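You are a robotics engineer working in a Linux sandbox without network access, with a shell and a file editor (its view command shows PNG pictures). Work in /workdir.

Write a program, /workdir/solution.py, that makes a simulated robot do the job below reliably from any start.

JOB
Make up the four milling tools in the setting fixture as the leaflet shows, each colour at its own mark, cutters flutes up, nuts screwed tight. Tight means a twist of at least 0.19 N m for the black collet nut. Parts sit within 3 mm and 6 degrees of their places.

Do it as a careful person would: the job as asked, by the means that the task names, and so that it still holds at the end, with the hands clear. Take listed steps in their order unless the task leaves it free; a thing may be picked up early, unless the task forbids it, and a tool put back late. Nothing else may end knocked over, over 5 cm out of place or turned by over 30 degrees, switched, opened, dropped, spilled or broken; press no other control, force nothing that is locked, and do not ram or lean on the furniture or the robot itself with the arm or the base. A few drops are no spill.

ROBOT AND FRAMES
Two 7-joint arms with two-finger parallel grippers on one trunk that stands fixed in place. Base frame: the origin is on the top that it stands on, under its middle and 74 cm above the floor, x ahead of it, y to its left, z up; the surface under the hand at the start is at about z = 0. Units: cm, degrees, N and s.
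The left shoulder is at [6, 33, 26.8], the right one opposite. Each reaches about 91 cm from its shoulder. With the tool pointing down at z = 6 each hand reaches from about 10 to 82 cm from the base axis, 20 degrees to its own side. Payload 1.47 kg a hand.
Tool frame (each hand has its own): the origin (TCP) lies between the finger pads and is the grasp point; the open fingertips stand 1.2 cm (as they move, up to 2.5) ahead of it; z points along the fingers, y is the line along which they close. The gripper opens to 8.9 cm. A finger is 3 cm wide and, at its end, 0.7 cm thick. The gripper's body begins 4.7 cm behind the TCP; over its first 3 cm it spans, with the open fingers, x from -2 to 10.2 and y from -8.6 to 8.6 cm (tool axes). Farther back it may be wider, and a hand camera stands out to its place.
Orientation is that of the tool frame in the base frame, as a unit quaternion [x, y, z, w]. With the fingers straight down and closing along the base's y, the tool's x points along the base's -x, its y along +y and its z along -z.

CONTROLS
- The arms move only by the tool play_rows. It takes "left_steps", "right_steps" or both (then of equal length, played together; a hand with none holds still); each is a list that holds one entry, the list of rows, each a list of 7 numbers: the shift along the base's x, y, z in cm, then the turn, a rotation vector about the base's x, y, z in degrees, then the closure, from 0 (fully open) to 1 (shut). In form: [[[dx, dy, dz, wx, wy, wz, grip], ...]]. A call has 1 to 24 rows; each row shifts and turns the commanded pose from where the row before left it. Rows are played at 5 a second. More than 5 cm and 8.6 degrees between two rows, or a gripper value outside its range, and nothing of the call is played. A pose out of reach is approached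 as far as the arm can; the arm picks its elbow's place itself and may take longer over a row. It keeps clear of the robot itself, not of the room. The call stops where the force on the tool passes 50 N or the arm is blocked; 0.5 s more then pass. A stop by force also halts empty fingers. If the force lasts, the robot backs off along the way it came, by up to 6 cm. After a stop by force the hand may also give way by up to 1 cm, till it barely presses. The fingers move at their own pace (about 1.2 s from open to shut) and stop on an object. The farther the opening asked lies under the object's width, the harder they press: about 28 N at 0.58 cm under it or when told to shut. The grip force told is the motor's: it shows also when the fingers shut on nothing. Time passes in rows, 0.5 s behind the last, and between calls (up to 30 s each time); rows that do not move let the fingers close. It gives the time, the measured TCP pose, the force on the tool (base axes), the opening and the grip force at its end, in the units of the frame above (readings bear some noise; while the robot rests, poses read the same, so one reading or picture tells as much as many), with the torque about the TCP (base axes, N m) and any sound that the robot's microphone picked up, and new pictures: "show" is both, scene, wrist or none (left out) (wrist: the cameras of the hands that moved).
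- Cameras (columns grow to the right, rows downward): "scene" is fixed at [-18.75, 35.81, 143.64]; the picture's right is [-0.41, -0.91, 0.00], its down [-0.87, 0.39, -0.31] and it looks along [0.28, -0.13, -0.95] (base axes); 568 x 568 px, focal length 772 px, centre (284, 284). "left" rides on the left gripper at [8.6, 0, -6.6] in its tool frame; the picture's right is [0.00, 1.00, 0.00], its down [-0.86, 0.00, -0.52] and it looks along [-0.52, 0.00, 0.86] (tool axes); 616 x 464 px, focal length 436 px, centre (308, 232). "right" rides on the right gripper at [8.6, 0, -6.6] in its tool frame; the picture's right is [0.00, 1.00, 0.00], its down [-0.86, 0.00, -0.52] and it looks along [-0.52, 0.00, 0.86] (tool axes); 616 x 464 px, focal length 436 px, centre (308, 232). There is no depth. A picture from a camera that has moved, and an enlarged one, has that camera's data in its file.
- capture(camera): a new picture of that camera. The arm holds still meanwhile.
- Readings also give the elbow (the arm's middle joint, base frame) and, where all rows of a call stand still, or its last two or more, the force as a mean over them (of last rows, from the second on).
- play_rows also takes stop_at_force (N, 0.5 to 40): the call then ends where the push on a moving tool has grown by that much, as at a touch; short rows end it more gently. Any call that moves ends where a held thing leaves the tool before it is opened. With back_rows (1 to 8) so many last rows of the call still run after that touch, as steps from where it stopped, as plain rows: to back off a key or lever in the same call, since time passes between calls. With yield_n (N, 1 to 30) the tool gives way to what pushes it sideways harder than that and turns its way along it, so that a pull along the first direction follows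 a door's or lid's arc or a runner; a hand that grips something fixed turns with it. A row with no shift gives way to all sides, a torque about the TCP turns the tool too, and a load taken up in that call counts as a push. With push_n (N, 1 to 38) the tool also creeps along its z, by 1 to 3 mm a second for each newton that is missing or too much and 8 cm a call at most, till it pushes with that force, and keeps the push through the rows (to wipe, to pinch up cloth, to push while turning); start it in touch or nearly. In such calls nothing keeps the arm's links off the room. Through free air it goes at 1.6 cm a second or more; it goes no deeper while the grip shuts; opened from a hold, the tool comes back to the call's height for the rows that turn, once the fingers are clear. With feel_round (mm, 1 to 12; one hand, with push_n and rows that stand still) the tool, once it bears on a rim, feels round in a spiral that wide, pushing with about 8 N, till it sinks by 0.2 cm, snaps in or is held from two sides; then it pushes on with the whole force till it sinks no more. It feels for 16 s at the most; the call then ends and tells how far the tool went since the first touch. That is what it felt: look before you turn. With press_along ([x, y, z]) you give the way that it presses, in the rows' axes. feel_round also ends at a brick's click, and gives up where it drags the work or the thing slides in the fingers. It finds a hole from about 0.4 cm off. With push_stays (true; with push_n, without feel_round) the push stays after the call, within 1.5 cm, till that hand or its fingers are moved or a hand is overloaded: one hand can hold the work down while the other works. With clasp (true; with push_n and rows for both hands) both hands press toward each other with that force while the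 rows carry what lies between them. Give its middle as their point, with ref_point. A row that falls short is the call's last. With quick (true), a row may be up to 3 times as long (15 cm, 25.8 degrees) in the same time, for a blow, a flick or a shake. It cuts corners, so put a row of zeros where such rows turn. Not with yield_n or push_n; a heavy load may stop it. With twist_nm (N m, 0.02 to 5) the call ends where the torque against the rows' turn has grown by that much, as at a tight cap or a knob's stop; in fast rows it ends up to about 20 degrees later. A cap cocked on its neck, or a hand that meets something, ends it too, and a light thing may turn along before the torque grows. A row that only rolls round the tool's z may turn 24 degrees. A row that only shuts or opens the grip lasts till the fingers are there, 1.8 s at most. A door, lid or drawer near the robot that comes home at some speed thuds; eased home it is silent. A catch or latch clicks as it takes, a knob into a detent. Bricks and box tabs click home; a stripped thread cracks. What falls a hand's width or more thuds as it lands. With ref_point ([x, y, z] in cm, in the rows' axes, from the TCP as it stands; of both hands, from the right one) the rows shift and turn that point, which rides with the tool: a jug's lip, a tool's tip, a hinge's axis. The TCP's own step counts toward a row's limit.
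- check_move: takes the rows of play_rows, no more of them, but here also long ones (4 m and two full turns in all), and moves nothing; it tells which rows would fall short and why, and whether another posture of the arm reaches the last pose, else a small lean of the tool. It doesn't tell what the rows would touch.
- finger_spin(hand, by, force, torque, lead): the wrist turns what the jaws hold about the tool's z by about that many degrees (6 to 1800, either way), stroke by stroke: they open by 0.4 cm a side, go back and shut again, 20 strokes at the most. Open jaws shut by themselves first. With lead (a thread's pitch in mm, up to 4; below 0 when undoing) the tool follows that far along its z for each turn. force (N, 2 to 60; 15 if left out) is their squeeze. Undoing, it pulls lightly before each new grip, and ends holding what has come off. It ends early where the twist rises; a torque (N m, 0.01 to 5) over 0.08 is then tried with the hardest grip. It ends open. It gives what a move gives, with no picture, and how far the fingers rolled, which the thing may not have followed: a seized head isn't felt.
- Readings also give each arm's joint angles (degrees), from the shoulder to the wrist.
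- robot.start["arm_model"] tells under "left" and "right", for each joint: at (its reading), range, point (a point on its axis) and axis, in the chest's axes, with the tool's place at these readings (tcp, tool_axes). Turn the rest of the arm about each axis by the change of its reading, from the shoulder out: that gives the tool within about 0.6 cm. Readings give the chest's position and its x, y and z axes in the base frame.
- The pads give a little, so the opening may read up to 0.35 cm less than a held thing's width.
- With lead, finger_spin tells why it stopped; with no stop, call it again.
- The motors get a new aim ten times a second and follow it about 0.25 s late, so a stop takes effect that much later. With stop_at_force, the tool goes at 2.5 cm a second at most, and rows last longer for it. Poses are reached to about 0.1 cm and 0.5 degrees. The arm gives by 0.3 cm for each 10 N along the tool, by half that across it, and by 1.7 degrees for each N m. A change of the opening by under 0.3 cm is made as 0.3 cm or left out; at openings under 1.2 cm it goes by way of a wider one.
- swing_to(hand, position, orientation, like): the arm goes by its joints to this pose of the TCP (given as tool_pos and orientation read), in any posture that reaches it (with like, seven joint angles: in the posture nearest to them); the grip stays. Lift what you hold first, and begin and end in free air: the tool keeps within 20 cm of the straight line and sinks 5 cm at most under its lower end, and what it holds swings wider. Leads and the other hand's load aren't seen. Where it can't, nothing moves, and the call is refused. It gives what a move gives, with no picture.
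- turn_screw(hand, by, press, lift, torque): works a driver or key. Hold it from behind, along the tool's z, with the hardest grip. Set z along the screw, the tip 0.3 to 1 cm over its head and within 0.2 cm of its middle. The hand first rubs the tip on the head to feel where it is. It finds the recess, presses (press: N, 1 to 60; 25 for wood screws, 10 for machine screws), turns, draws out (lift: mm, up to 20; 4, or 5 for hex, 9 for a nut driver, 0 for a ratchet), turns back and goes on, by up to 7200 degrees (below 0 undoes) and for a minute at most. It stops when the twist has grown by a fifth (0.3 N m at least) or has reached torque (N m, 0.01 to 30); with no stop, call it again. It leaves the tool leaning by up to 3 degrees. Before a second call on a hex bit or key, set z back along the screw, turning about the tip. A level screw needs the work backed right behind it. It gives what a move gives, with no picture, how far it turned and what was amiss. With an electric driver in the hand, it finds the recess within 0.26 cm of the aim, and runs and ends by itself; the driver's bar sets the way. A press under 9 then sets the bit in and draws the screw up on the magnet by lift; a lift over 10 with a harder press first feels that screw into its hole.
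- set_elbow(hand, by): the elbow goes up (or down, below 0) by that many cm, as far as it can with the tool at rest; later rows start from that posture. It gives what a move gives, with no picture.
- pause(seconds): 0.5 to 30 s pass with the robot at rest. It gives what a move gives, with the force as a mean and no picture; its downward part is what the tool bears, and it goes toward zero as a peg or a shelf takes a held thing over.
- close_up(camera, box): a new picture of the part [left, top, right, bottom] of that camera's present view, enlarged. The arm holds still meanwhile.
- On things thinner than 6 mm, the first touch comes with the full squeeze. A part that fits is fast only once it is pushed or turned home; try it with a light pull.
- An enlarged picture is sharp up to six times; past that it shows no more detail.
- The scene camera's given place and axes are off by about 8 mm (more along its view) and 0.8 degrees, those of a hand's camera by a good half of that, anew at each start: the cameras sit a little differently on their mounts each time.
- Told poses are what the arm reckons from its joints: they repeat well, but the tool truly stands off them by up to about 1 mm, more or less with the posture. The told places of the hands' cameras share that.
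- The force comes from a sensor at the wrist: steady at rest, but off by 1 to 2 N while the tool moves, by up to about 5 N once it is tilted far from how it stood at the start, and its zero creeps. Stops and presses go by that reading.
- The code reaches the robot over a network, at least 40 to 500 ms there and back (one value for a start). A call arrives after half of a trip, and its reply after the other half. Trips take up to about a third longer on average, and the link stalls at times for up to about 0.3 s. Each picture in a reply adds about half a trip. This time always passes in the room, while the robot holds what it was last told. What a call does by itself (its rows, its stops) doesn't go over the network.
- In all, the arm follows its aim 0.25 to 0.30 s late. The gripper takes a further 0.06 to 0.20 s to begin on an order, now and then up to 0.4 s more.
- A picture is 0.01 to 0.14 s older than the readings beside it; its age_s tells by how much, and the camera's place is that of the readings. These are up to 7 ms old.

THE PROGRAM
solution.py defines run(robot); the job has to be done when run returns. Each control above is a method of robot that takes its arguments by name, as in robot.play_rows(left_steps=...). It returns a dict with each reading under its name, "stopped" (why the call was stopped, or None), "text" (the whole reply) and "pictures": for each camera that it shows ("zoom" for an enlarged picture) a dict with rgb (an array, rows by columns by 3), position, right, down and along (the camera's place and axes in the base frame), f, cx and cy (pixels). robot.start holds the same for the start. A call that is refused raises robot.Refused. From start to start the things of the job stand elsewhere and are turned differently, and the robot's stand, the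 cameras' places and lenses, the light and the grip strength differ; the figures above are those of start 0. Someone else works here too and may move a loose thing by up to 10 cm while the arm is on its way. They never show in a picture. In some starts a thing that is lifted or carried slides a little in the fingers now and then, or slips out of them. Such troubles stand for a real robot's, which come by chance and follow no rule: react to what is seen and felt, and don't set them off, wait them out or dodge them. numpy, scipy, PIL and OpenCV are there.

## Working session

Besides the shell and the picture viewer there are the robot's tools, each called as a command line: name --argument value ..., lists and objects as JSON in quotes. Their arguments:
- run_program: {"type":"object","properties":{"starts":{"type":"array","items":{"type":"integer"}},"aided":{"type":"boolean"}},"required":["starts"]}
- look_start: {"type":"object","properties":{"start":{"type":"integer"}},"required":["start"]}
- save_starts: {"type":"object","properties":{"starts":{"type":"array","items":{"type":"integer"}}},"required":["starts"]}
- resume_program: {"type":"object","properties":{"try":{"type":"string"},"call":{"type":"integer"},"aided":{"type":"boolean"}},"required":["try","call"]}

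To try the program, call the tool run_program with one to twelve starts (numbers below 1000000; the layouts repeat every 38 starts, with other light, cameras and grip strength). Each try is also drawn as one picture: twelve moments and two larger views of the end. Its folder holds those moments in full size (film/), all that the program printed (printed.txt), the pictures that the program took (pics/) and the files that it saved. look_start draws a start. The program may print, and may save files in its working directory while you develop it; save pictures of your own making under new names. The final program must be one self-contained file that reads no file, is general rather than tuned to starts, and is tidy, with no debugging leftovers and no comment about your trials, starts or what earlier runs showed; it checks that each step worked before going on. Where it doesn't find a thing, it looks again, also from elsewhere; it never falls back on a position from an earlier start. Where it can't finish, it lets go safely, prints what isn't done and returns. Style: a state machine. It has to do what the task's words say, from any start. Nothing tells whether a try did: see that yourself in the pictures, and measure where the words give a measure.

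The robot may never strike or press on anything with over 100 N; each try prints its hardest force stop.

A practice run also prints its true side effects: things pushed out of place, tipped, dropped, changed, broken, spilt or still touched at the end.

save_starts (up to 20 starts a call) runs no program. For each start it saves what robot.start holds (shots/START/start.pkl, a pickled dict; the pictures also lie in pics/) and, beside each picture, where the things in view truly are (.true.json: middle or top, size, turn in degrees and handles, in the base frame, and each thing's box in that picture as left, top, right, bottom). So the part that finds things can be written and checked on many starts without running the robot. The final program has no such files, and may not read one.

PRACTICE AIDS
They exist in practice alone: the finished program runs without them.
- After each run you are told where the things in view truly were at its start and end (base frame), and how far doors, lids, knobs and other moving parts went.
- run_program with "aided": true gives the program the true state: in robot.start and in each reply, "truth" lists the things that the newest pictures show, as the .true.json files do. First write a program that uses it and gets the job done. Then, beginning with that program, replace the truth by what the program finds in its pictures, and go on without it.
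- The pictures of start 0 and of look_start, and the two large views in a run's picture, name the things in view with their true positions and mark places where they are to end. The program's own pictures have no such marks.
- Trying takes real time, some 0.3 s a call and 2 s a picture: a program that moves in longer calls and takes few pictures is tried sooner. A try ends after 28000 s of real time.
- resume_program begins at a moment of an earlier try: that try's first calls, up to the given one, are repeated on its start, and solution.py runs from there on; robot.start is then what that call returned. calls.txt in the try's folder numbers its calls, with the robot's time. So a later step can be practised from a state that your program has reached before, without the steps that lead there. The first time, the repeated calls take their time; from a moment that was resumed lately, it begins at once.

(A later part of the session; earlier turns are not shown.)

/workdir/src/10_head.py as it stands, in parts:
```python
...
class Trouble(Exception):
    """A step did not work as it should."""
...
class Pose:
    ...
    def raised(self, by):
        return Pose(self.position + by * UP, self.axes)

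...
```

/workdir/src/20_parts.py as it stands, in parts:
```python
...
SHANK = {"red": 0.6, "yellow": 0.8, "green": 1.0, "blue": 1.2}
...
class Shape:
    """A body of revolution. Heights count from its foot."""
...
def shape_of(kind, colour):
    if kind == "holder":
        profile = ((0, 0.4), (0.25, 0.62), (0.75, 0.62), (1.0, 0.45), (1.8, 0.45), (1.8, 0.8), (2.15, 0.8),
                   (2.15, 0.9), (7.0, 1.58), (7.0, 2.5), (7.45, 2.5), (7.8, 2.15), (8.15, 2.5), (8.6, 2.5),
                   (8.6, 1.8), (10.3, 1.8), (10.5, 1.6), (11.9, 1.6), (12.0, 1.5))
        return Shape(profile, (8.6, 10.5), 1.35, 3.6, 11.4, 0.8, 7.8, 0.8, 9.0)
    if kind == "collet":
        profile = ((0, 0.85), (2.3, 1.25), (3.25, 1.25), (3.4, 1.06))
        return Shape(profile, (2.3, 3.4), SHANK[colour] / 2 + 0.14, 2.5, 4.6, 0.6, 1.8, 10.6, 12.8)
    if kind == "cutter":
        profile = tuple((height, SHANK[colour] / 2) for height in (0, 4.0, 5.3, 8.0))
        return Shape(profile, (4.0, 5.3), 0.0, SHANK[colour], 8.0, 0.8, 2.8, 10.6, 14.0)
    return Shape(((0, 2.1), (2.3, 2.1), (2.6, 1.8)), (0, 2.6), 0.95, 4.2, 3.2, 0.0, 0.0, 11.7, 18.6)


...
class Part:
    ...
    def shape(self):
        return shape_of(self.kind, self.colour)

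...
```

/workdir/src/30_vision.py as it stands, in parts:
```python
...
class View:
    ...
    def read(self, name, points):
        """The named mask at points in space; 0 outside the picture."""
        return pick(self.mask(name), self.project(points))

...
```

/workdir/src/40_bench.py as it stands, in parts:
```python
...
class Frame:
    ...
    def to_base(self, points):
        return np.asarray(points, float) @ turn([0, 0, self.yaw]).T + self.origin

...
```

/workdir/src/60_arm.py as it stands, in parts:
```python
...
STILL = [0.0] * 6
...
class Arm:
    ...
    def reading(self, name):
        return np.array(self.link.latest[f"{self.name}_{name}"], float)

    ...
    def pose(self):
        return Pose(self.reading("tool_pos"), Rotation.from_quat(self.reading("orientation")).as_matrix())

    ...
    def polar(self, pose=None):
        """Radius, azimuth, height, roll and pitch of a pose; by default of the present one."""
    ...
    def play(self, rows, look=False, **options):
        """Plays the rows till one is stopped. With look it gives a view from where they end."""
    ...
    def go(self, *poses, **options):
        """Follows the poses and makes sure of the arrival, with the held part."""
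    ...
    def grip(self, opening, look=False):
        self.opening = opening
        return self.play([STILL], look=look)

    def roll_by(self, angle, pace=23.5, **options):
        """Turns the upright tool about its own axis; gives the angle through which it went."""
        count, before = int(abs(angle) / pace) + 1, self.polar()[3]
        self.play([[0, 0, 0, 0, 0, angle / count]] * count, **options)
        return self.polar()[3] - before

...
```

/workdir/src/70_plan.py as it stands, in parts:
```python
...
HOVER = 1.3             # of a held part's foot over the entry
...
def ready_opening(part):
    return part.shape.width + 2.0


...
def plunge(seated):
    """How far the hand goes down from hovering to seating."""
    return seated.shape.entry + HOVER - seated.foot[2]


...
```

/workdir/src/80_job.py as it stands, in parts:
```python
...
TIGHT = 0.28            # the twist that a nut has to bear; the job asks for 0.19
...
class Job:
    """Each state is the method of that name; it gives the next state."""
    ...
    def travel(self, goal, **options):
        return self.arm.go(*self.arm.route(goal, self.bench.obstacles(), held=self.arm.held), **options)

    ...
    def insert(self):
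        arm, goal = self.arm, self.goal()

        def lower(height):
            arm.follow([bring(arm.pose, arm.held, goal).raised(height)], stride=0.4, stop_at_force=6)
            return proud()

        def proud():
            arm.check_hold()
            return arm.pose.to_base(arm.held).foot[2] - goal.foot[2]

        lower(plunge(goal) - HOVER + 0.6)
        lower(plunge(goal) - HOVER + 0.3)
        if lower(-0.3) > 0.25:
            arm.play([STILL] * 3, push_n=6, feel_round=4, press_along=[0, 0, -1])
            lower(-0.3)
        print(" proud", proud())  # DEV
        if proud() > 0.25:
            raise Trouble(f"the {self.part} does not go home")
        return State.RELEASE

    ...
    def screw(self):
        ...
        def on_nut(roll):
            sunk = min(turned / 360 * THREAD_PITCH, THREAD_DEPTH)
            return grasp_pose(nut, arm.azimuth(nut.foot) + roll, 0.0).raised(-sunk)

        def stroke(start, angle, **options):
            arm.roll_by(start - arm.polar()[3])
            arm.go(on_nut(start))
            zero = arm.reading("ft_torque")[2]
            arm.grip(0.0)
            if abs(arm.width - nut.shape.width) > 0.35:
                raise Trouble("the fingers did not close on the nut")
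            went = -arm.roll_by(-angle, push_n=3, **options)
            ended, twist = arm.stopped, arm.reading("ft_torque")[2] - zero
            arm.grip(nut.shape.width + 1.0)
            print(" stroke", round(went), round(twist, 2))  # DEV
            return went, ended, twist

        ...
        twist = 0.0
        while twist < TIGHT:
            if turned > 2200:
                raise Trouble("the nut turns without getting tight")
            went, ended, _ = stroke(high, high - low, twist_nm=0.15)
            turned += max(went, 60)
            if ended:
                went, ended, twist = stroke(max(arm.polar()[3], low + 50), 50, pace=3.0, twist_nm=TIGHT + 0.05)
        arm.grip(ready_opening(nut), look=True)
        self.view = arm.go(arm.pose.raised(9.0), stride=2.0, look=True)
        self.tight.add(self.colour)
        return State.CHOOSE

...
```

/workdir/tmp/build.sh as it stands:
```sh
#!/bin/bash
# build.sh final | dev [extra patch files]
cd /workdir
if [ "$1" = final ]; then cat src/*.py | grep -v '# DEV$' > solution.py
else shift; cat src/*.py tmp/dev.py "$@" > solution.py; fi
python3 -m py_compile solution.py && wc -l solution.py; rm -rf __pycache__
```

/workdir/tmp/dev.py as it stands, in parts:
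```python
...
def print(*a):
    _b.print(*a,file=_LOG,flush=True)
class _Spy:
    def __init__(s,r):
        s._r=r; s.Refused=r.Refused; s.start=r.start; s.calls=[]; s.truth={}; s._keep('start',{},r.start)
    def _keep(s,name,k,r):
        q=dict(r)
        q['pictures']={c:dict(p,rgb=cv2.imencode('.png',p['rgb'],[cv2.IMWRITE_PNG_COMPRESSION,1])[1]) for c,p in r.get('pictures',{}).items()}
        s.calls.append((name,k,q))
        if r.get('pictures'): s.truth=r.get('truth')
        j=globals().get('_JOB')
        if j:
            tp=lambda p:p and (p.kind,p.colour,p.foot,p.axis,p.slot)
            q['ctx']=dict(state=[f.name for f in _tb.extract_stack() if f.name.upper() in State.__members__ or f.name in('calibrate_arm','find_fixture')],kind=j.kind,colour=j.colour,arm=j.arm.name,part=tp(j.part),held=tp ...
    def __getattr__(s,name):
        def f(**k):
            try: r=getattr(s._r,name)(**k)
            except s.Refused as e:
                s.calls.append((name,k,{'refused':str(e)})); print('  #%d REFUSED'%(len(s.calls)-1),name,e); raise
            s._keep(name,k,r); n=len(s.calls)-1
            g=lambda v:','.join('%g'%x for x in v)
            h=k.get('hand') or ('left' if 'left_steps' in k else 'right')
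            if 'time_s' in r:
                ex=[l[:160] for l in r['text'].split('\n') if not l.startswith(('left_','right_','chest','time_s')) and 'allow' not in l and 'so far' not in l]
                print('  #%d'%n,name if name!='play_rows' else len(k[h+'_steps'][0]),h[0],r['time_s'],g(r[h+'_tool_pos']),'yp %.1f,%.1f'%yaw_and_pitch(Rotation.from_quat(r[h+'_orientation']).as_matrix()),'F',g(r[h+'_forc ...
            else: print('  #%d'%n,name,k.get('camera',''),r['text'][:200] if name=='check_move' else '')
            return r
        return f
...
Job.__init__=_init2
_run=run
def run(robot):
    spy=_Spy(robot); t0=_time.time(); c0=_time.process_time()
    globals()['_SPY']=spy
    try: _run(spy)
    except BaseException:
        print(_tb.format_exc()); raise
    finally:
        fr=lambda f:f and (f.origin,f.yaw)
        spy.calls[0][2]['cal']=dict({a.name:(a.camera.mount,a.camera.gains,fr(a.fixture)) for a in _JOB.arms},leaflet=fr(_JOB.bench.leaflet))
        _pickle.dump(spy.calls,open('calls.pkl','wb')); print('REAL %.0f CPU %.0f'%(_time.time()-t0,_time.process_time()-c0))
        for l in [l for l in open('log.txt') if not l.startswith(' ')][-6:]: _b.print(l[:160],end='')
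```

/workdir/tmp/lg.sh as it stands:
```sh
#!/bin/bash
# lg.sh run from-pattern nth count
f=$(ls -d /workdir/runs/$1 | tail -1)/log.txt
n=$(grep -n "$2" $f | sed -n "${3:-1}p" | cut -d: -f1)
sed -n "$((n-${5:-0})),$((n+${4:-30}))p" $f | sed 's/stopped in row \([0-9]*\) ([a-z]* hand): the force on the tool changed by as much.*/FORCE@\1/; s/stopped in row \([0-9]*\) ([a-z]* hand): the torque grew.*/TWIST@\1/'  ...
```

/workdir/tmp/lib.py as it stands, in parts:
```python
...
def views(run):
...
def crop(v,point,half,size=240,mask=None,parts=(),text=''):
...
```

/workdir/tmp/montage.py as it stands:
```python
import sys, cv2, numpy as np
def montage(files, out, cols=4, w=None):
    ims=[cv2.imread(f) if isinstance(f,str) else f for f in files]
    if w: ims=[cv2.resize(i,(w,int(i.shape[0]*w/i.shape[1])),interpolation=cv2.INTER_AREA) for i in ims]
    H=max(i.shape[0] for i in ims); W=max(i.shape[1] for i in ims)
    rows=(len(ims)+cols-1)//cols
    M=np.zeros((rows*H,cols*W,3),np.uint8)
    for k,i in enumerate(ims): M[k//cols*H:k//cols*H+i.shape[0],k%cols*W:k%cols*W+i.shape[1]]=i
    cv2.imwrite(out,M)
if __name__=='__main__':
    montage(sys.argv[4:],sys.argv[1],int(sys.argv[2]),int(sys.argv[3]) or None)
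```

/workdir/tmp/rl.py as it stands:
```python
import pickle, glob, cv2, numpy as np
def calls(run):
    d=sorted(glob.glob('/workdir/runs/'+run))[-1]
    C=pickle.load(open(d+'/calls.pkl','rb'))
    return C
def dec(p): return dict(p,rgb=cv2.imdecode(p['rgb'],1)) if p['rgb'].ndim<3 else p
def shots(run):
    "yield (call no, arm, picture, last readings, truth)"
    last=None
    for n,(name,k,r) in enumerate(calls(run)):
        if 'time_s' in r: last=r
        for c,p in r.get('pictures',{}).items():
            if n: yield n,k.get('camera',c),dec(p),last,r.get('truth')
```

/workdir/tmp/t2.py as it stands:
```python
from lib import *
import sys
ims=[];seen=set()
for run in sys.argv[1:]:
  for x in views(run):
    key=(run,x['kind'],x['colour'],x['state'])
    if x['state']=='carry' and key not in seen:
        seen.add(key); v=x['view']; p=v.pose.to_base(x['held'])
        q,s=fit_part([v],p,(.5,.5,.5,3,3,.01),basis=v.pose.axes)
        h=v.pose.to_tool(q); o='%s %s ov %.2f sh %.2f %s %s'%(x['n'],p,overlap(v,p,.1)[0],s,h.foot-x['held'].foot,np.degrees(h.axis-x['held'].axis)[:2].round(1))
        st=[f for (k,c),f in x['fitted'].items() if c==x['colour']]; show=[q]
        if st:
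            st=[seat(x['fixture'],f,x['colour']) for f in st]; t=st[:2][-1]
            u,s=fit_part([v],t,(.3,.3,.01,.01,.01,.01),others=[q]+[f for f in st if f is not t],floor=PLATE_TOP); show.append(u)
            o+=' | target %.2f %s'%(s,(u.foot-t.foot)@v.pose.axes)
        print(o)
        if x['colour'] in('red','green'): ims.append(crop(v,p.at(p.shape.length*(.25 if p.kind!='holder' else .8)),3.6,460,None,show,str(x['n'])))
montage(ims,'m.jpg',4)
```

```bash
cd /workdir && python3 - <<'E'
p='src/20_parts.py'; s=open(p).read()
s=s.replace("(10.3, 1.8), (10.5, 1.6), (11.9, 1.6), (12.0, 1.5))","(10.3, 1.8), (10.4, 1.6), (11.85, 1.6), (12.0, 1.5))").replace("(8.6, 10.5), 1.35","(8.6, 10.4), 1.35")
s=s.replace("((0, 0.85), (2.3, 1.25), (3.25, 1.25), (3.4, 1.06))","((0, 0.8), (0.13, 0.99), (2.3, 1.24), (3.25, 1.24), (3.4, 1.1))").replace("0.6, 1.8, 10.6, 12.8)","0.58, 1.8, 10.65, 12.8)")
s=s.replace('''        profile = tuple((height, SHANK[colour] / 2) for height in (0, 4.0, 5.3, 8.0))
''','''        radius = SHANK[colour] / 2
        profile = ((0, radius - 0.12), (0.11, radius), (4.0, radius + 0.01), (5.3, radius + 0.015), (8.0, radius))
''')
s=s.replace("    return Shape(((0, 2.1), (2.3, 2.1), (2.6, 1.8)), (0, 2.6), 0.95,","    profile = ((0, 2.0), (0.06, 2.1), (2.25, 2.1), (2.6, 1.82))\n    return Shape(profile, (0, 2.6), 0.95,")
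open(p,'w').write(s)

p='src/80_job.py'; s=open(p).read()
a=s.index("        lower(plunge(goal) - HOVER + 0.6)"); b=s.index('        print(" proud"')
s=s[:a]+'''        lower(plunge(goal) - HOVER + 0.6)
        lower(plunge(goal) - HOVER + 0.3)
        if lower(-0.3) > 0.25 and lower(-0.3) > 0.25:
            arm.play([STILL] * 3, push_n=6, feel_round=4, press_along=[0, 0, -1])
            lower(-0.3)
'''+s[b:]
a=s.index("        def stroke(start"); b=s.index("        arm.grip(ready_opening(nut), look=True)")
s=s[:a]+'''        def take_hold(roll):
            """Grips the nut anew at that roll; gives the twist that the wrist reads unloaded."""
            arm.grip(nut.shape.width + 1.0)
            arm.roll_by(roll - arm.polar()[3])
            arm.go(on_nut(roll))
            zero = arm.reading("ft_torque")[2]
            arm.grip(0.0)
            if abs(arm.width - nut.shape.width) > 0.35:
                raise Trouble("the fingers did not close on the nut")
            return zero

        def pull_tight():
            zero = take_hold(max(arm.polar()[3], low + 60))
            arm.roll_by(-36, pace=3.0, twist_nm=TIGHT, push_n=3)
            for _ in range(6):
                arm.roll_by(-4, pace=3.0)
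                if arm.reading("ft_torque")[2] - zero >= TIGHT:
                    return True
            return False

        arm.opening = ready_opening(nut)
        self.travel(on_nut(high).raised(8.0))
        arm.go(on_nut(high), stride=0.5, stop_at_force=8)
        while True:
            take_hold(high)
            turned += max(-arm.roll_by(low - high, push_n=3, twist_nm=0.15), 200 if arm.stopped else 50)
            if arm.stopped and pull_tight():
                break
            if turned > 1800:
                raise Trouble("the nut turns without getting tight")
        print(" tight", round(turned), arm.reading("ft_torque")[2])  # DEV
'''+s[b:]
open(p,'w').write(s)

p='tmp/dev.py'; s=open(p).read()
s=s.replace('''            try: r=getattr''','''            if _time.time()-_T0[0]>_T0[1]: raise RuntimeError('DEV watchdog')
            try: r=getattr''').replace("class _Spy:","_T0=[_time.time(),1400]\nclass _Spy:").replace("t0=_time.time();","t0=_T0[0]=_time.time();")
s=s.replace('''_run=run
''','''_after=Job.after
def _after2(s,state,trouble):
    r=_after(s,state,trouble)
    if 'truth' in _SPY.start:
        for t in _SPY.capture(camera='scene').get('truth',[]):
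            if s.kind and t['name'].endswith(s.kind) and t['name'].split()[0] in (s.colour,'black'): print(' truth',t['name'],t['centre'],t['yaw'],t['tilt'])
    return r
Job.after=_after2
_run=run
''')
open(p,'w').write(s)
E
cd tmp; python3 t2.py 012_start0 012_start10; ./build.sh dev
```

```text
34 red holder ov 0.86 sh 0.80 [ 0.01 -0.04  0.  ] [-0.2  0. ]
50 yellow holder ov 0.86 sh 0.77 [0.03 0.   0.03] [-0.3 -0. ]
64 green holder ov 0.79 sh 0.60 [ 0.02 -0.05  0.01] [-0.1  0. ]
78 blue holder ov 0.76 sh 0.65 [ 0.27 -0.01  0.01] [-1.6 -0. ]
92 red collet ov 0.88 sh 0.84 [ 0.06  0.06 -0.06] [-0.3  0.1] | target 0.96 [-0.   -0.02 -0.  ]
151 green collet ov 0.85 sh 0.93 [ 0.06 -0.05 -0.05] [-0.3  0.1] | target 0.93 [-0.02  0.01  0.  ]
165 blue collet ov 0.85 sh 0.91 [ 0.06 -0.01 -0.04] [-0.  -0.2] | target 0.94 [0.01 0.04 0.  ]
179 red cutter ov 0.81 sh 0.86 [-0.04 -0.01  0.01] [0.1 0.1] | target 0.77 [ 0.   -0.04  0.  ]
192 green cutter ov 0.88 sh 0.76 [-0.17 -0.03  0.34] [-1.3  0. ] | target 0.73 [ 0.04 -0.05  0.  ]
256 black nut ov 0.92 sh 0.93 [ 0.   -0.05  0.03] [-0.8  0.2] | target 0.70 [ 0.06 -0.04  0.  ]
2365 black nut ov 0.90 sh 0.81 [ 0.02 -0.03 -0.02] [-0.7  0. ] | target 0.68 [-0.01  0.02 -0.  ]
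36 red holder ov 0.79 sh 0.63 [ 0.25 -0.    0.04] [-1.5 -0.1]
50 yellow holder ov 0.79 sh 0.62 [0.13 0.1  0.03] [-0.9 -0.3]
64 green holder ov 0.77 sh 0.64 [ 0.21  0.16 -0.01] [-1.2 -0.6]
78 blue holder ov 0.77 sh 0.58 [ 0.03 -0.02  0.02] [-0.3  0.1]
94 red collet ov 0.69 sh 0.57 [ 0.02  0.03 -0.01] [-0.2  0.2] | target 0.81 [-0.03 -0.01 -0.  ]
108 yellow collet ov 0.44 sh 0.21 [ 0.   -0.1  -0.07] [0.6 2.4] | target 0.83 [-0.01 -0.01 -0.  ]
122 green collet ov 0.51 sh 0.16 [ 0.05  0.02 -0.05] [-0.1  0.4] | target 0.86 [-0.06 -0.    0.  ]
136 blue collet ov 0.83 sh 0.84 [0.01 0.01 0.  ] [-0.4  0.1] | target 0.78 [-0.03 -0.02 -0.  ]
151 red cutter ov 0.78 sh 0.96 [-0.16  0.    0.39] [-1.7 -0.1] | target 0.79 [ 0.05  0.01 -0.01]
165 yellow cutter ov 0.87 sh 0.84 [-0.08  0.09  0.24] [-1.3  0.1] | target 0.86 [ 0.03  0.02 -0.01]
179 green cutter ov 0.89 sh 1.00 [-0.14  0.01  0.46] [-2.7  0.2] | target 0.77 [ 0.08  0.04 -0.03]
193 blue cutter ov 0.90 sh 0.95 [ 0.14 -0.03  0.2 ] [-4.8  0.7] | target 0.80 [ 0.08  0.   -0.05]
207 black nut ov 0.91 sh 0.85 [-0.03 -0.02  0.05] [-0.8  0.1] | target 0.72 [0.06 0.02 0.  ]
2309 black nut ov 0.94 sh 0.92 [0.01 0.05 0.04] [-0.9  0.1] | target 0.70 [0.03 0.04 0.  ]
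4412 black nut ov 0.81 sh 0.77 [0.01 0.03 0.01] [-0.9 -0.1] | target 0.71 [0.06 0.03 0.  ]
6515 black nut ov 0.93 sh 0.89 [-0.    0.02  0.02] [-0.9  0.1] | target 0.53 [0.17 0.03 0.  ]
1509 solution.py
```

run_program --starts '[101,102,103,104]' --aided true

```text
start 101: the program ran to its end; ended at 73 s after 23 calls; force stops 0; side effects: none; picture: runs/013_start101/film.png
truly, at the start (base frame, cm): red tool holder middle [38.7, 56.9, 6.8], turned -83.0 degrees; red collet middle [26.2, -17.5, 2.3], turned -88.0 degrees; red milling cutter middle [40.2, -18.4, 4.8], turned -70.0 degrees; yellow tool holder middle [30.1, 59.7, 6.8], turned -148.0 degrees; yellow collet middle [26.6, -28.3, 2.3], turned -88.0 degrees; yellow milling cutter middle [36.5, -8.3, 4.8], turned -70.0 degrees; green tool holder middle [35.9, 48.3, 6.8], turned -38.0 degrees; green collet middle [26.1, -12.1, 2.3], turned -88.0 degrees; green milling cutter middle [38.4, -13.4, 4.8], turned -70.0 degrees; blue tool holder middle [27.3, 51.1, 6.8], turned -98.0 degrees; blue collet middle [26.4, -22.9, 2.3], turned -88.0 degrees; blue milling cutter middle [34.6, -3.2, 4.8], turned -70.0 degrees; black collet nut middle [10.7, -5.3, 1.3], turned 106.0 degrees; black collet nut middle [8.8, -14.2, 1.3], turned 94.0 degrees; black collet nut middle [17.5, -19.1, 1.3], turned 117.0 degrees; black collet nut middle [10.0, -21.9, 1.3], turned 102.0 degrees
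truly, at the end (base frame, cm): red tool holder middle [38.7, 56.9, 6.8], turned -83.0 degrees; red collet middle [26.2, -17.5, 2.3], turned -88.0 degrees; red milling cutter middle [40.2, -18.4, 4.8], turned -70.0 degrees; yellow tool holder middle [30.1, 59.7, 6.8], turned -148.0 degrees; yellow collet middle [26.6, -28.3, 2.3], turned -88.0 degrees; yellow milling cutter middle [36.5, -8.3, 4.8], turned -70.0 degrees; green tool holder middle [35.9, 48.3, 6.8], turned -38.0 degrees; green collet middle [26.1, -12.1, 2.3], turned -88.0 degrees; green milling cutter middle [38.4, -13.4, 4.8], turned -70.0 degrees; blue tool holder middle [27.3, 51.1, 6.8], turned -98.0 degrees; blue collet middle [26.4, -22.9, 2.3], turned -88.0 degrees; blue milling cutter middle [34.6, -3.2, 4.8], turned -70.0 degrees; black collet nut middle [10.7, -5.3, 1.3], turned 106.0 degrees; black collet nut middle [8.8, -14.2, 1.3], turned 94.0 degrees; black collet nut middle [17.5, -19.1, 1.3], turned 117.0 degrees; black collet nut middle [10.0, -21.9, 1.3], turned 102.0 degrees
survey, None None: the right hand did not get there: out of reach
Not done: red holder not fitted, yellow holder not fitted, green holder not fitted, blue holder not fitted, red collet not fitted, yellow collet not fitted, greREAL 43 CPU 2

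start 102: the program ran to its end; ended at 915 s after 430 calls; force stops 0; side effects: none; picture: runs/013_start102/film.png
truly, at the start (base frame, cm): red tool holder middle [37.5, 47.1, 6.8], turned -76.0 degrees; red collet middle [30.8, -26.6, 2.3], turned -88.0 degrees; red milling cutter middle [43.3, -34.5, 4.8], turned -76.0 degrees; yellow collet middle [31.3, -37.3, 2.3], turned -88.0 degrees; yellow milling cutter middle [40.8, -24.0, 4.8], turned -76.0 degrees; green tool holder middle [35.8, 38.2, 6.8], turned -31.0 degrees; green collet middle [30.6, -21.2, 2.3], turned -88.0 degrees; green milling cutter middle [42.0, -29.3, 4.8], turned -76.0 degrees; blue collet middle [31.0, -31.9, 2.3], turned -88.0 degrees; blue milling cutter middle [39.5, -18.8, 4.8], turned -76.0 degrees; black collet nut middle [13.1, -19.9, 1.3], turned 99.0 degrees; black collet nut middle [18.1, -28.2, 1.3], turned 94.0 degrees; black collet nut middle [23.4, -34.4, 1.3], turned 92.0 degrees; black collet nut middle [28.9, -45.1, 1.3], turned 76.0 degrees; holder stand middle [32.3, 43.5, 3.9], turned -101.0 degrees; leaflet middle [58.6, -0.3, 13.3], turned -92.0 degrees
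truly, at the end (base frame, cm): red tool holder middle [29.0, 18.5, 6.8], turned -91.0 degrees; red collet middle [29.0, 18.6, 12.3], turned -61.0 degrees; red milling cutter middle [29.0, 18.6, 14.6], turned -18.0 degrees; yellow tool holder middle [29.0, 9.5, 6.8], turned 89.0 degrees; yellow collet middle [29.0, 9.5, 12.3], turned -14.0 degrees; yellow milling cutter middle [29.0, 9.5, 14.6], turned -31.0 degrees; green tool holder middle [29.0, 0.5, 6.8], turned -91.0 degrees; green collet middle [29.0, 0.5, 12.3], turned -65.0 degrees; green milling cutter middle [29.0, 0.5, 14.6], turned -40.0 degrees; blue tool holder middle [29.0, -8.5, 6.8], turned 89.0 degrees; blue collet middle [29.0, -8.5, 12.3], turned -43.0 degrees; blue milling cutter middle [29.0, -8.5, 14.6], turned -48.0 degrees; black collet nut middle [29.0, 18.5, 13.0], turned 103.0 degrees; black collet nut middle [29.0, 9.5, 13.0], turned -37.0 degrees; black collet nut middle [29.0, 0.5, 13.0], turned 103.0 degrees; black collet nut middle [29.0, -8.5, 13.0], turned 151.0 degrees
insert, yellow holder: the yellow holder does not go home
insert, green nut: the black nut does not go home
All four tools are made up.
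REAL 756 CPU 25

start 103: the program ran to its end; ended at 837 s after 370 calls; force stops 0; side effects: none; picture: runs/013_start103/film.png
truly, at the start (base frame, cm): red collet middle [31.7, -20.7, 2.3], turned -94.0 degrees; yellow tool holder middle [21.6, 50.6, 6.8], turned -110.0 degrees; yellow collet middle [30.9, -31.4, 2.3], turned -94.0 degrees; yellow milling cutter middle [46.7, -18.1, 4.8], turned -114.0 degrees; green tool holder middle [33.1, 45.1, 6.8], turned 0.0 degrees; green collet middle [32.0, -15.3, 2.3], turned -94.0 degrees; green milling cutter middle [44.5, -23.0, 4.8], turned -114.0 degrees; blue tool holder middle [24.6, 42.1, 6.8], turned -60.0 degrees; blue collet middle [31.3, -26.0, 2.3], turned -94.0 degrees; blue milling cutter middle [48.9, -13.2, 4.8], turned -114.0 degrees; black collet nut middle [13.8, -8.0, 1.3], turned 98.0 degrees; black collet nut middle [20.7, -11.0, 1.3], turned 100.0 degrees; black collet nut middle [15.2, -21.3, 1.3], turned 63.0 degrees; black collet nut middle [17.5, -32.1, 1.3], turned 78.0 degrees; holder stand middle [27.4, 47.8, 3.9], turned -70.0 degrees; leaflet middle [56.5, 16.4, 13.3], turned -81.0 degrees
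truly, at the end (base frame, cm): red tool holder middle [29.0, 28.5, 6.8], turned -91.0 degrees; red collet middle [29.0, 28.5, 12.3], turned -48.0 degrees; red milling cutter middle [29.0, 28.5, 14.6], turned -101.0 degrees; yellow tool holder middle [29.0, 19.5, 6.8], turned 89.0 degrees; yellow collet middle [29.0, 19.6, 12.3], turned -64.0 degrees; yellow milling cutter middle [28.9, 19.6, 14.6], turned -100.0 degrees; green tool holder middle [29.0, 10.5, 6.8], turned -91.0 degrees; green collet middle [29.0, 10.5, 12.3], turned -78.0 degrees; green milling cutter middle [29.0, 10.5, 14.6], turned -103.0 degrees; blue tool holder middle [29.0, 1.5, 6.8], turned -89.0 degrees; blue collet middle [29.0, 1.5, 12.3], turned -75.0 degrees; blue milling cutter middle [29.0, 1.5, 14.6], turned -115.0 degrees; black collet nut middle [29.0, 28.5, 13.0], turned -155.0 degrees; black collet nut middle [29.0, 19.5, 13.0], turned 130.0 degrees; black collet nut middle [29.0, 10.5, 13.0], turned 77.0 degrees; black collet nut middle [17.5, -32.2, 1.3], turned 75.0 degrees
recover, blue nut: the left hand did not get there: out of reach
recover, blue nut: the left hand did not get there: out of reach
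recover, blue nut: the left hand did not get there: out of reach
recover, blue nut: the left hand did not get there: out of reach
Not done: blue nut not fitted, blue nut not tight
REAL 656 CPU 23

start 104: the program ran to its end; ended at 863 s after 413 calls; force stops 0; side effects: none; picture: runs/013_start104/film.png
truly, at the start (base frame, cm): red tool holder middle [46.7, 34.8, 6.8], turned -58.0 degrees; red collet middle [33.5, -38.7, 2.3], turned -88.0 degrees; red milling cutter middle [52.1, -48.2, 4.8], turned -74.0 degrees; yellow tool holder middle [37.8, 33.7, 6.8], turned -123.0 degrees; yellow collet middle [33.9, -49.5, 2.3], turned -88.0 degrees; yellow milling cutter middle [49.1, -37.8, 4.8], turned -74.0 degrees; green tool holder middle [47.9, 25.9, 6.8], turned -13.0 degrees; green collet middle [33.3, -33.3, 2.3], turned -88.0 degrees; green milling cutter middle [50.6, -43.0, 4.8], turned -74.0 degrees; blue tool holder middle [39.0, 24.7, 6.8], turned -73.0 degrees; blue collet middle [33.7, -44.1, 2.3], turned -88.0 degrees; blue milling cutter middle [47.6, -32.6, 4.8], turned -74.0 degrees; black collet nut middle [22.5, -30.9, 1.3], turned 119.0 degrees; black collet nut middle [12.8, -25.7, 1.3], turned 125.0 degrees; black collet nut middle [25.8, -39.5, 1.3], turned 79.0 degrees; leaflet middle [54.7, -3.8, 13.3], turned -101.0 degrees
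truly, at the end (base frame, cm): red tool holder middle [29.0, 8.5, 6.8], turned -90.0 degrees; red collet middle [29.0, 8.5, 12.3], turned -12.0 degrees; red milling cutter middle [52.1, -48.2, 4.8], turned -74.0 degrees; yellow tool holder middle [29.0, -0.5, 6.8], turned 89.0 degrees; yellow collet middle [29.0, -0.5, 12.3], turned -17.0 degrees; yellow milling cutter middle [29.0, -0.5, 14.6], turned -14.0 degrees; green tool holder middle [29.0, -9.4, 6.8], turned -91.0 degrees; green collet middle [29.0, -9.4, 12.3], turned -45.0 degrees; green milling cutter middle [29.0, -9.4, 14.6], turned -15.0 degrees; blue tool holder middle [29.0, -18.5, 6.8], turned -91.0 degrees; blue milling cutter middle [29.0, -18.4, 14.6], turned 77.0 degrees; black collet nut middle [29.0, -0.5, 13.0], turned 134.0 degrees; black collet nut middle [12.8, -25.7, 1.3], turned 125.0 degrees; black collet nut middle [29.0, -18.5, 13.0], turned -163.0 degrees; black collet nut middle [11.5, -51.0, 1.3], turned 113.0 degrees; collet block middle [33.6, -41.4, 0.9], turned -88.0 degrees
grasp, green nut: the black nut is no longer where it was
grasp, green nut: the black nut is no longer where it was
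grasp, green nut: the black nut is no longer where it was
grasp, green nut: the black nut is no longer where it was
Not done: red cutter not fitted, red nut not fitted, green nut not fitted, red nut not tight, green nut not tight
REAL 663 CPU 32
```

```bash
cd /workdir; for r in 101 102 103 104; do echo == $r; grep -E '^[^ ]|^ truth' runs/013_start$r/log.txt | cut -c1-150 | grep -v 'nut \[29.0' | head -24; done; J=1 tmp/lg.sh 013_start101 '^survey' 1 0 5; J=1 tmp/lg.sh 013_start103 '^[a-z]' 1 0 8; tmp/lg.sh 013_start102 '^insert' 1 0 15
```

```text
== 101
survey, None None: the right hand did not get there: out of reach
Not done: red holder not fitted, yellow holder not fitted, green holder not fitted, blue holder not fitted, red collet not fitted, yellow collet not f
REAL 43 CPU 2
== 102
insert, yellow holder: the yellow holder does not go home
 truth yellow tool holder [29.0, 9.3, 7.7] 105.0 0
insert, green nut: the black nut does not go home
 truth black collet nut [28.9, 0.5, 13.5] 120.0 0
 truth black collet nut [28.9, -45.1, 1.3] 76.0 0
All four tools are made up.
REAL 756 CPU 25
== 103
carry, blue nut: the left hand did not get there: out of reach
 truth black collet nut [17.5, -32.1, 14.7] 76.0 0
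recover, blue nut: the left hand did not get there: out of reach
 truth black collet nut [17.5, -32.2, 1.3] 75.0 0
recover, blue nut: the left hand did not get there: out of reach
 truth black collet nut [17.5, -32.2, 1.3] 75.0 0
recover, blue nut: the left hand did not get there: out of reach
 truth black collet nut [17.5, -32.2, 1.3] 75.0 0
recover, blue nut: the left hand did not get there: out of reach
 truth black collet nut [17.5, -32.2, 1.3] 75.0 0
recover, blue nut: the left hand did not get there: out of reach
 truth black collet nut [17.5, -32.2, 1.3] 75.0 0
recover, blue nut: the left hand did not get there: out of reach
 truth black collet nut [17.5, -32.2, 1.3] 75.0 0
recover, blue nut: the left hand did not get there: out of reach
 truth black collet nut [17.5, -32.2, 1.3] 75.0 0
recover, blue nut: the left hand did not get there: out of reach
 truth black collet nut [17.5, -32.2, 1.3] 75.0 0
Not done: blue nut not fitted, blue nut not tight
REAL 656 CPU 23
== 104
approach, red cutter: the red cutter is no longer where it was
 truth red milling cutter [52.1, -48.2, 4.8] -74.0 0
approach, red cutter: the red cutter is no longer where it was
 truth red milling cutter [52.1, -48.2, 4.8] -74.0 0
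approach, red cutter: the red cutter is no longer where it was
 truth red milling cutter [52.1, -48.2, 4.8] -74.0 0
approach, red cutter: the red cutter is no longer where it was
 truth red milling cutter [52.1, -48.2, 4.8] -74.0 0
approach, red cutter: the red cutter is no longer where it was
 truth red milling cutter [52.1, -48.2, 4.8] -74.0 0
approach, red cutter: the red cutter is no longer where it was
 truth red milling cutter [52.1, -48.2, 4.8] -74.0 0
grasp, blue cutter: the blue cutter has left the fingers
 truth blue milling cutter [47.6, -32.7, 4.8] -72.0 0
approach, yellow nut: the black nut is no longer where it was
 truth black collet nut [22.5, -30.9, 1.3] 119.0 0
 truth black collet nut [12.8, -25.7, 1.3] 125.0 0
 truth black collet nut [25.8, -39.5, 1.3] 79.0 0
 truth black collet nut [11.5, -51.0, 1.3] 113.0 0
approach, green nut: the black nut is no longer where it was
 truth black collet nut [12.8, -25.7, 1.3] 125.0 0
 truth black collet nut [26.7, -34.5, 1.3] 91.0 0
 truth black collet nut [11.5, -51.0, 1.3] 113.0 0
grasp, green nut: the black nut is no longer where it was
  #16 12 r 54.4 50.06,-17.36,34.4 yp -7.6,-0.3 F 0,-0.7,-0.1 Tz 0.0 w 8.88 0.0 j 28,-2,-8,100,-0,82,27
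  #17 12 r 57.6 38.9,0.26,34.44 yp 72.2,0.2 F 0.1,-0.3,-0.2 Tz 0.0 w 8.88 0.1 j 40,-2,5,100,0,82,-27
  #18 12 r 60.9 19.62,-7.67,34.4 yp 152.8,-0.1 F -0.3,-0.2,-0.2 Tz 0.0 w 8.88 0.0 j 60,-37,1,130,0,87,-92
  #19 10 r 64.7 21.97,19.78,19.11 yp -178.9,0.0 F 0.3,0,-0.1 Tz 0.0 w 8.88 0.0 j 66,18,8,101,-3,62,-106
  #20 16 r 66.0 22.25,20.04,19.14 yp 169.8,-0.1 F 0,0,0.1 Tz 0.01 w 8.88 0.1 j 67,18,7,100,-2,62,-95 right hand out of reach, approached as far as the arm can: row 2 (row 2: the arm would meet the other arm; short by 0.1 cm and 4.0 degrees)
survey, None None: the right hand did not get there: out of reach
  #336 1 l 783.5 17.72,-32.08,5.97 yp 0.1,-10.1 F 0.5,1,0.1 Tz 0.02 w 6.19 0.1 j 73,51,6,69,6,62,74
  #337 8 l 786.0 17.79,-32.17,3.41 yp -0.4,-9.9 F 0.8,1.4,1 Tz 0.03 w 6.19 0.0 j 73,53,6,70,6,59,73
 locate black nut 0.9647839665412903 0.8622448979591837 [ 0.03 -0.    0.04] 0.1
  #338 1 l 787.5 17.68,-32.21,3.4 yp 0.1,-10.1 F 0.5,1.1,0.4 Tz 0.02 w 6.19 0.1 j 73,53,6,70,6,60,74
  #339 3 l 790.2 17.68,-32.18,3.49 yp 0.1,-10.0 F 0.7,1.4,0.6 Tz 0.04 w 4.07 27.0 j 73,53,6,70,6,60,74
  #340 2 l 791.7 17.67,-32.15,4.94 yp 0.1,-10.0 F 0.9,1.6,-0.6 Tz 0.04 w 4.07 26.8 j 73,52,6,69,6,61,74
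 STATE CARRY nut blue
  #341 19 l 793.5 17.68,-32.17,16.9 yp 0.1,-10.0 F 0.6,1.7,-0.8 Tz 0.03 w 4.07 27.6 j 73,45,6,62,6,76,76 left hand out of reach, approached as far as the arm can: row 4 (row 4: the arm would meet the other arm; short by 3.7 cm and 0.0 degrees)
carry, blue nut: the left hand did not get there: out of reach
  #46 3 l 138.7 28.74,48.85,12.2 yp 39.3,0.2 F 0.7,0.3,-0.1 Tz 0.0 w 3.6 27.3 head pan, tilt: [4.3, 63.1]
  #47 8 l 141.1 28.66,48.81,20.7 yp 39.3,0.1 F 0.3,0,-4.6 Tz 0.0 w 3.6 27.8 head pan, tilt: [4.3, 63.1]
 STATE CARRY holder yellow
  #48 20 l 145.9 29.16,9.49,21.7 yp -76.2,0.0 F 0.5,0,-4.8 Tz 0.0 w 3.6 27.3 head pan, tilt: [4.3, 63.1]
 STATE INSERT holder yellow
  #49 2 l 147.1 29.12,9.49,20.95 yp -76.0,-0.2 F 0.3,-0.2,-4.7 Tz 0.01 w 3.6 28.0 head pan, tilt: [4.3, 63.1]
  #50 1 l 148.0 29.1,9.47,20.69 yp -76.0,-0.1 F 0.1,0.1,-4.6 Tz 0.0 w 3.6 28.1 head pan, tilt: [4.3, 63.1]
  #51 23 l 153.1 29.19,9.41,13.1 yp -76.0,-0.1 F 0,0.5,-2.7 Tz 0.0 w 3.6 28.1 head pan, tilt: [4.3, 63.1] FORCE@22
  #52 2 l 154.2 29.18,9.48,13.1 yp -76.0,-0.1 F 0.3,0,-3.1 Tz 0.01 w 3.6 28.5 head pan, tilt: [4.3, 63.1]
  #53 4 l 155.5 29.13,9.46,13.1 yp -76.2,-0.1 F -0.2,0.1,-2.4 Tz -0.01 w 3.6 28.1 head pan, tilt: [4.3, 63.1] FORCE@3
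  #54 2 l 156.6 29.15,9.45,13.1 yp -76.1,-0.1 F -0.3,0.2,-3 Tz -0.01 w 3.6 28.2 head pan, tilt: [4.3, 63.1]
  #55 3 l 162.7 28.9,9.27,13.13 yp -74.9,-0.1 F 0.1,0.4,-2.3 Tz -0.01 w 3.6 28.0 the left tool went since the first touch: [-0.29, -0.19, 0.01] head pan, tilt: [4.3, 63.1] stopped in row 3 (left hand): it sank and bears again, or is held from two sides; the co
  #56 4 l 163.8 28.95,9.27,13.1 yp -75.1,-0.1 F -0.2,0.7,-2.8 Tz 0.0 w 3.6 27.8 head pan, tilt: [4.3, 63.1] FORCE@2
  #57 2 l 164.9 28.96,9.26,13.1 yp -75.1,-0.1 F 0,0.4,-3.4 Tz 0.0 w 3.6 28.0 head pan, tilt: [4.3, 63.1]
 proud 0.9191503566632315
insert, yellow holder: the yellow holder does not go home
```

```bash
cd /workdir && sed -i "s/'chest','time_s'))/'chest','time_s','head pan'))/" tmp/dev.py; sed -i 's/| if \[ -z/| sed "s# head pan, tilt: [[][-0-9., ]*[]]##" | if [ -z/' tmp/lg.sh; tmp/lg.sh 013_start104 'has left' 1 0 7;  tmp/lg.sh 013_start102 '^insert' 2 0 14; grep -E '^ (plan black|locate black|locate red cut)|^[a-z]' runs/013_start104/log.txt | cut -c1-110 | sed 's/\(\.[0-9][0-9]\)[0-9]*/\1/g' | sed -n '1,4p;14,60p'
cd tmp; python3 -c "
from lib import *
import re
ims=[]
for run in ('013_start104','013_start102'):
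  L=open('../runs/'+run+'/log.txt').read().split('\n'); bad=[]
  for l in L:
    m=re.match(r'  #(\d+)',l)
    if m: n=int(m[1])
    elif re.match('(approach|grasp),',l): bad.append(n)
  for x in views(run):
    if x['n'] in bad[:1]+bad[6:] or (run[-1]=='2' and x['n'] in (42,44,48)):
        v=x['view']; ims.append(crop(v,x['part'].middle if x['state']!='carry' else v.pose.to_base(x['held']).middle,6,450,x['part'].colour,[x['part']],str(x['n'])))
montage(ims,'m.jpg',4)
"
```

```text
  #224 1 r 483.1 47.58,-32.48,12.01 yp -74.9,0.1 F -0.2,0.5,-0.6 Tz 0.01 w 3.29 0.0
  #225 9 r 485.6 47.73,-32.56,8.82 yp -74.9,-0.3 F 0.2,0.6,-0.3 Tz 0.02 w 3.29 0.1
 locate blue cutter 0.8395155072212219 0.7752808988764045 [-0.03  0.01 -0.  ] 0.1
  #226 1 r 486.8 47.55,-32.56,8.86 yp -75.5,0.2 F -0.5,0.2,0.1 Tz 0.02 w 3.29 0.0
  #227 3 r 488.6 47.57,-32.59,8.82 yp -75.5,0.2 F 0,0.3,0 Tz 0.02 w 1.19 27.7
  #228 3 r 490.3 47.62,-32.6,12.36 yp -75.5,0.2 F 0,0.1,-0.7 Tz 0.01 w 0.0 19.4 stopped in row 3 (right hand): the held thing left the tool; the commanded pose is now the measured one
  #229 2 r 491.4 47.62,-32.59,12.36 yp -75.5,0.2 F -0.4,0.1,-0.6 Tz 0.01 w 0.0 22.5
grasp, blue cutter: the blue cutter has left the fingers
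  #323 2 l 688.3 23.72,-34.19,4.93 yp -135.2,9.6 F 0.5,-0.4,-1.4 Tz 0.0 w 4.09 27.8
 STATE CARRY nut green
  #324 18 l 692.6 29.07,0.79,23.25 yp -105.4,9.7 F 0.8,-0.4,-1.2 Tz -0.01 w 4.03 26.5
 STATE INSERT nut green
  #325 2 l 693.9 29.2,0.81,22.63 yp -105.4,9.8 F 0.6,-0.4,-1 Tz 0.0 w 4.03 26.8
  #326 1 l 694.8 29.02,0.87,22.28 yp -105.4,9.4 F 0.6,-0.5,-0.9 Tz 0.0 w 4.03 26.6
  #327 18 l 699.1 29.05,0.76,16.13 yp -105.4,9.8 F 1.5,-0.6,0.2 Tz 0.02 w 4.03 27.3 FORCE@18
  #328 2 l 700.2 29.05,0.76,16.13 yp -105.4,9.8 F 1.3,-0.8,0 Tz 0.02 w 4.03 27.4
  #329 3 l 701.5 29.06,0.77,16.13 yp -105.4,9.8 F 0.9,-0.9,0.6 Tz 0.0 w 4.03 27.3 FORCE@3
  #330 2 l 702.6 29.06,0.77,16.13 yp -105.4,9.8 F 0.7,-0.7,0.2 Tz 0.0 w 4.03 26.6
  #331 3 l 710.7 28.93,0.98,16.18 yp -105.2,10.3 F 1.5,-0.1,0.7 Tz 0.0 w 4.03 27.0 the left tool went since the first touch: [-0.12, 0.2, 0.06] stopped in row 3 (left hand): it sank and bears again, or is held from two sides; the commanded pose is now the meas
  #332 3 l 712.0 29.04,0.84,16.11 yp -105.3,10.2 F 2.9,-1.8,-1.1 Tz 0.02 w 4.03 26.6 FORCE@3
  #333 2 l 713.1 29.02,0.82,16.12 yp -105.2,10.1 F 2.7,-2.9,-1.7 Tz 0.05 w 4.03 26.6
 proud 0.5936982086565656
insert, green nut: the black nut does not go home
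 locate red cutter 0.34 0.25 [-0.15  0.   -0.  ] 0.0
approach, red cutter: the red cutter is no longer where it was
 locate red cutter 0.34 0.25 [-0.11 -0.15 -0.  ] 0.0
approach, red cutter: the red cutter is no longer where it was
 plan black nut [ 13.07 -25.86  -0.  ] right -30 60.0 119.76
 locate black nut 0.79 0.14 [0.21 0.65 0.01] 0.0
approach, yellow nut: the black nut is no longer where it was
 plan black nut [ 22.5  -30.87  -0.  ] left 10 240.0 254.76
 locate black nut 0.86 0.75 [-0.11 -0.02 -0.01] 0.1
 locate black nut 0.95 0.73 [-0.01  0.02 -0.04] 0.2
 plan black nut [ 25.93 -39.45  -0.  ] right -10 15.0 134.76
 locate black nut 0.24 0.0 [1.66 2.3  0.  ] 0.0
approach, green nut: the black nut is no longer where it was
 plan black nut [ 11.69 -50.85  -0.  ] right -20 345.0 134.76
 locate black nut 0.90 0.76 [-0.26 -0.15 -0.01] 0.1
 locate black nut 0.78 0.11 [ 0.54  0.03 -0.07] 0.3
grasp, green nut: the black nut is no longer where it was
 plan black nut [ 13.32 -26.18  -0.  ] right -30 75.0 179.76
 locate black nut 0.79 0.44 [-0.49  0.41 -0.  ] 0.1
 locate black nut 0.88 0.25 [-0.01 -0.02 -0.02] 0.2
grasp, green nut: the black nut is no longer where it was
 plan black nut [ 26.68 -34.55  -0.  ] right -10 0.0 134.76
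 locate black nut 0.91 0.67 [-0.02 -0.03  0.  ] 0.1
 locate black nut 0.86 0.18 [0.56 0.14 0.04] 0.1
grasp, green nut: the black nut is no longer where it was
 plan black nut [ 11.57 -50.97  -0.  ] right -20 345.0 134.76
 locate black nut 0.91 0.76 [-0.13 -0.04  0.01] 0.2
 locate black nut 0.79 0.11 [ 0.54  0.07 -0.06] 0.3
grasp, green nut: the black nut is no longer where it was
 plan black nut [ 13.14 -26.02  -0.  ] right -30 75.0 179.76
 locate black nut 0.78 0.47 [-0.36  0.26 -0.01] 0.1
 locate black nut 0.87 0.28 [ 0.  0. -0.] 0.2
grasp, green nut: the black nut is no longer where it was
 plan black nut [ 26.64 -34.6   -0.  ] right -10 0.0 134.76
 locate black nut 0.91 0.70 [ 0.01  0.03 -0.01] 0.1
 locate black nut 0.85 0.62 [0.04 0.01 0.06] 0.3
```

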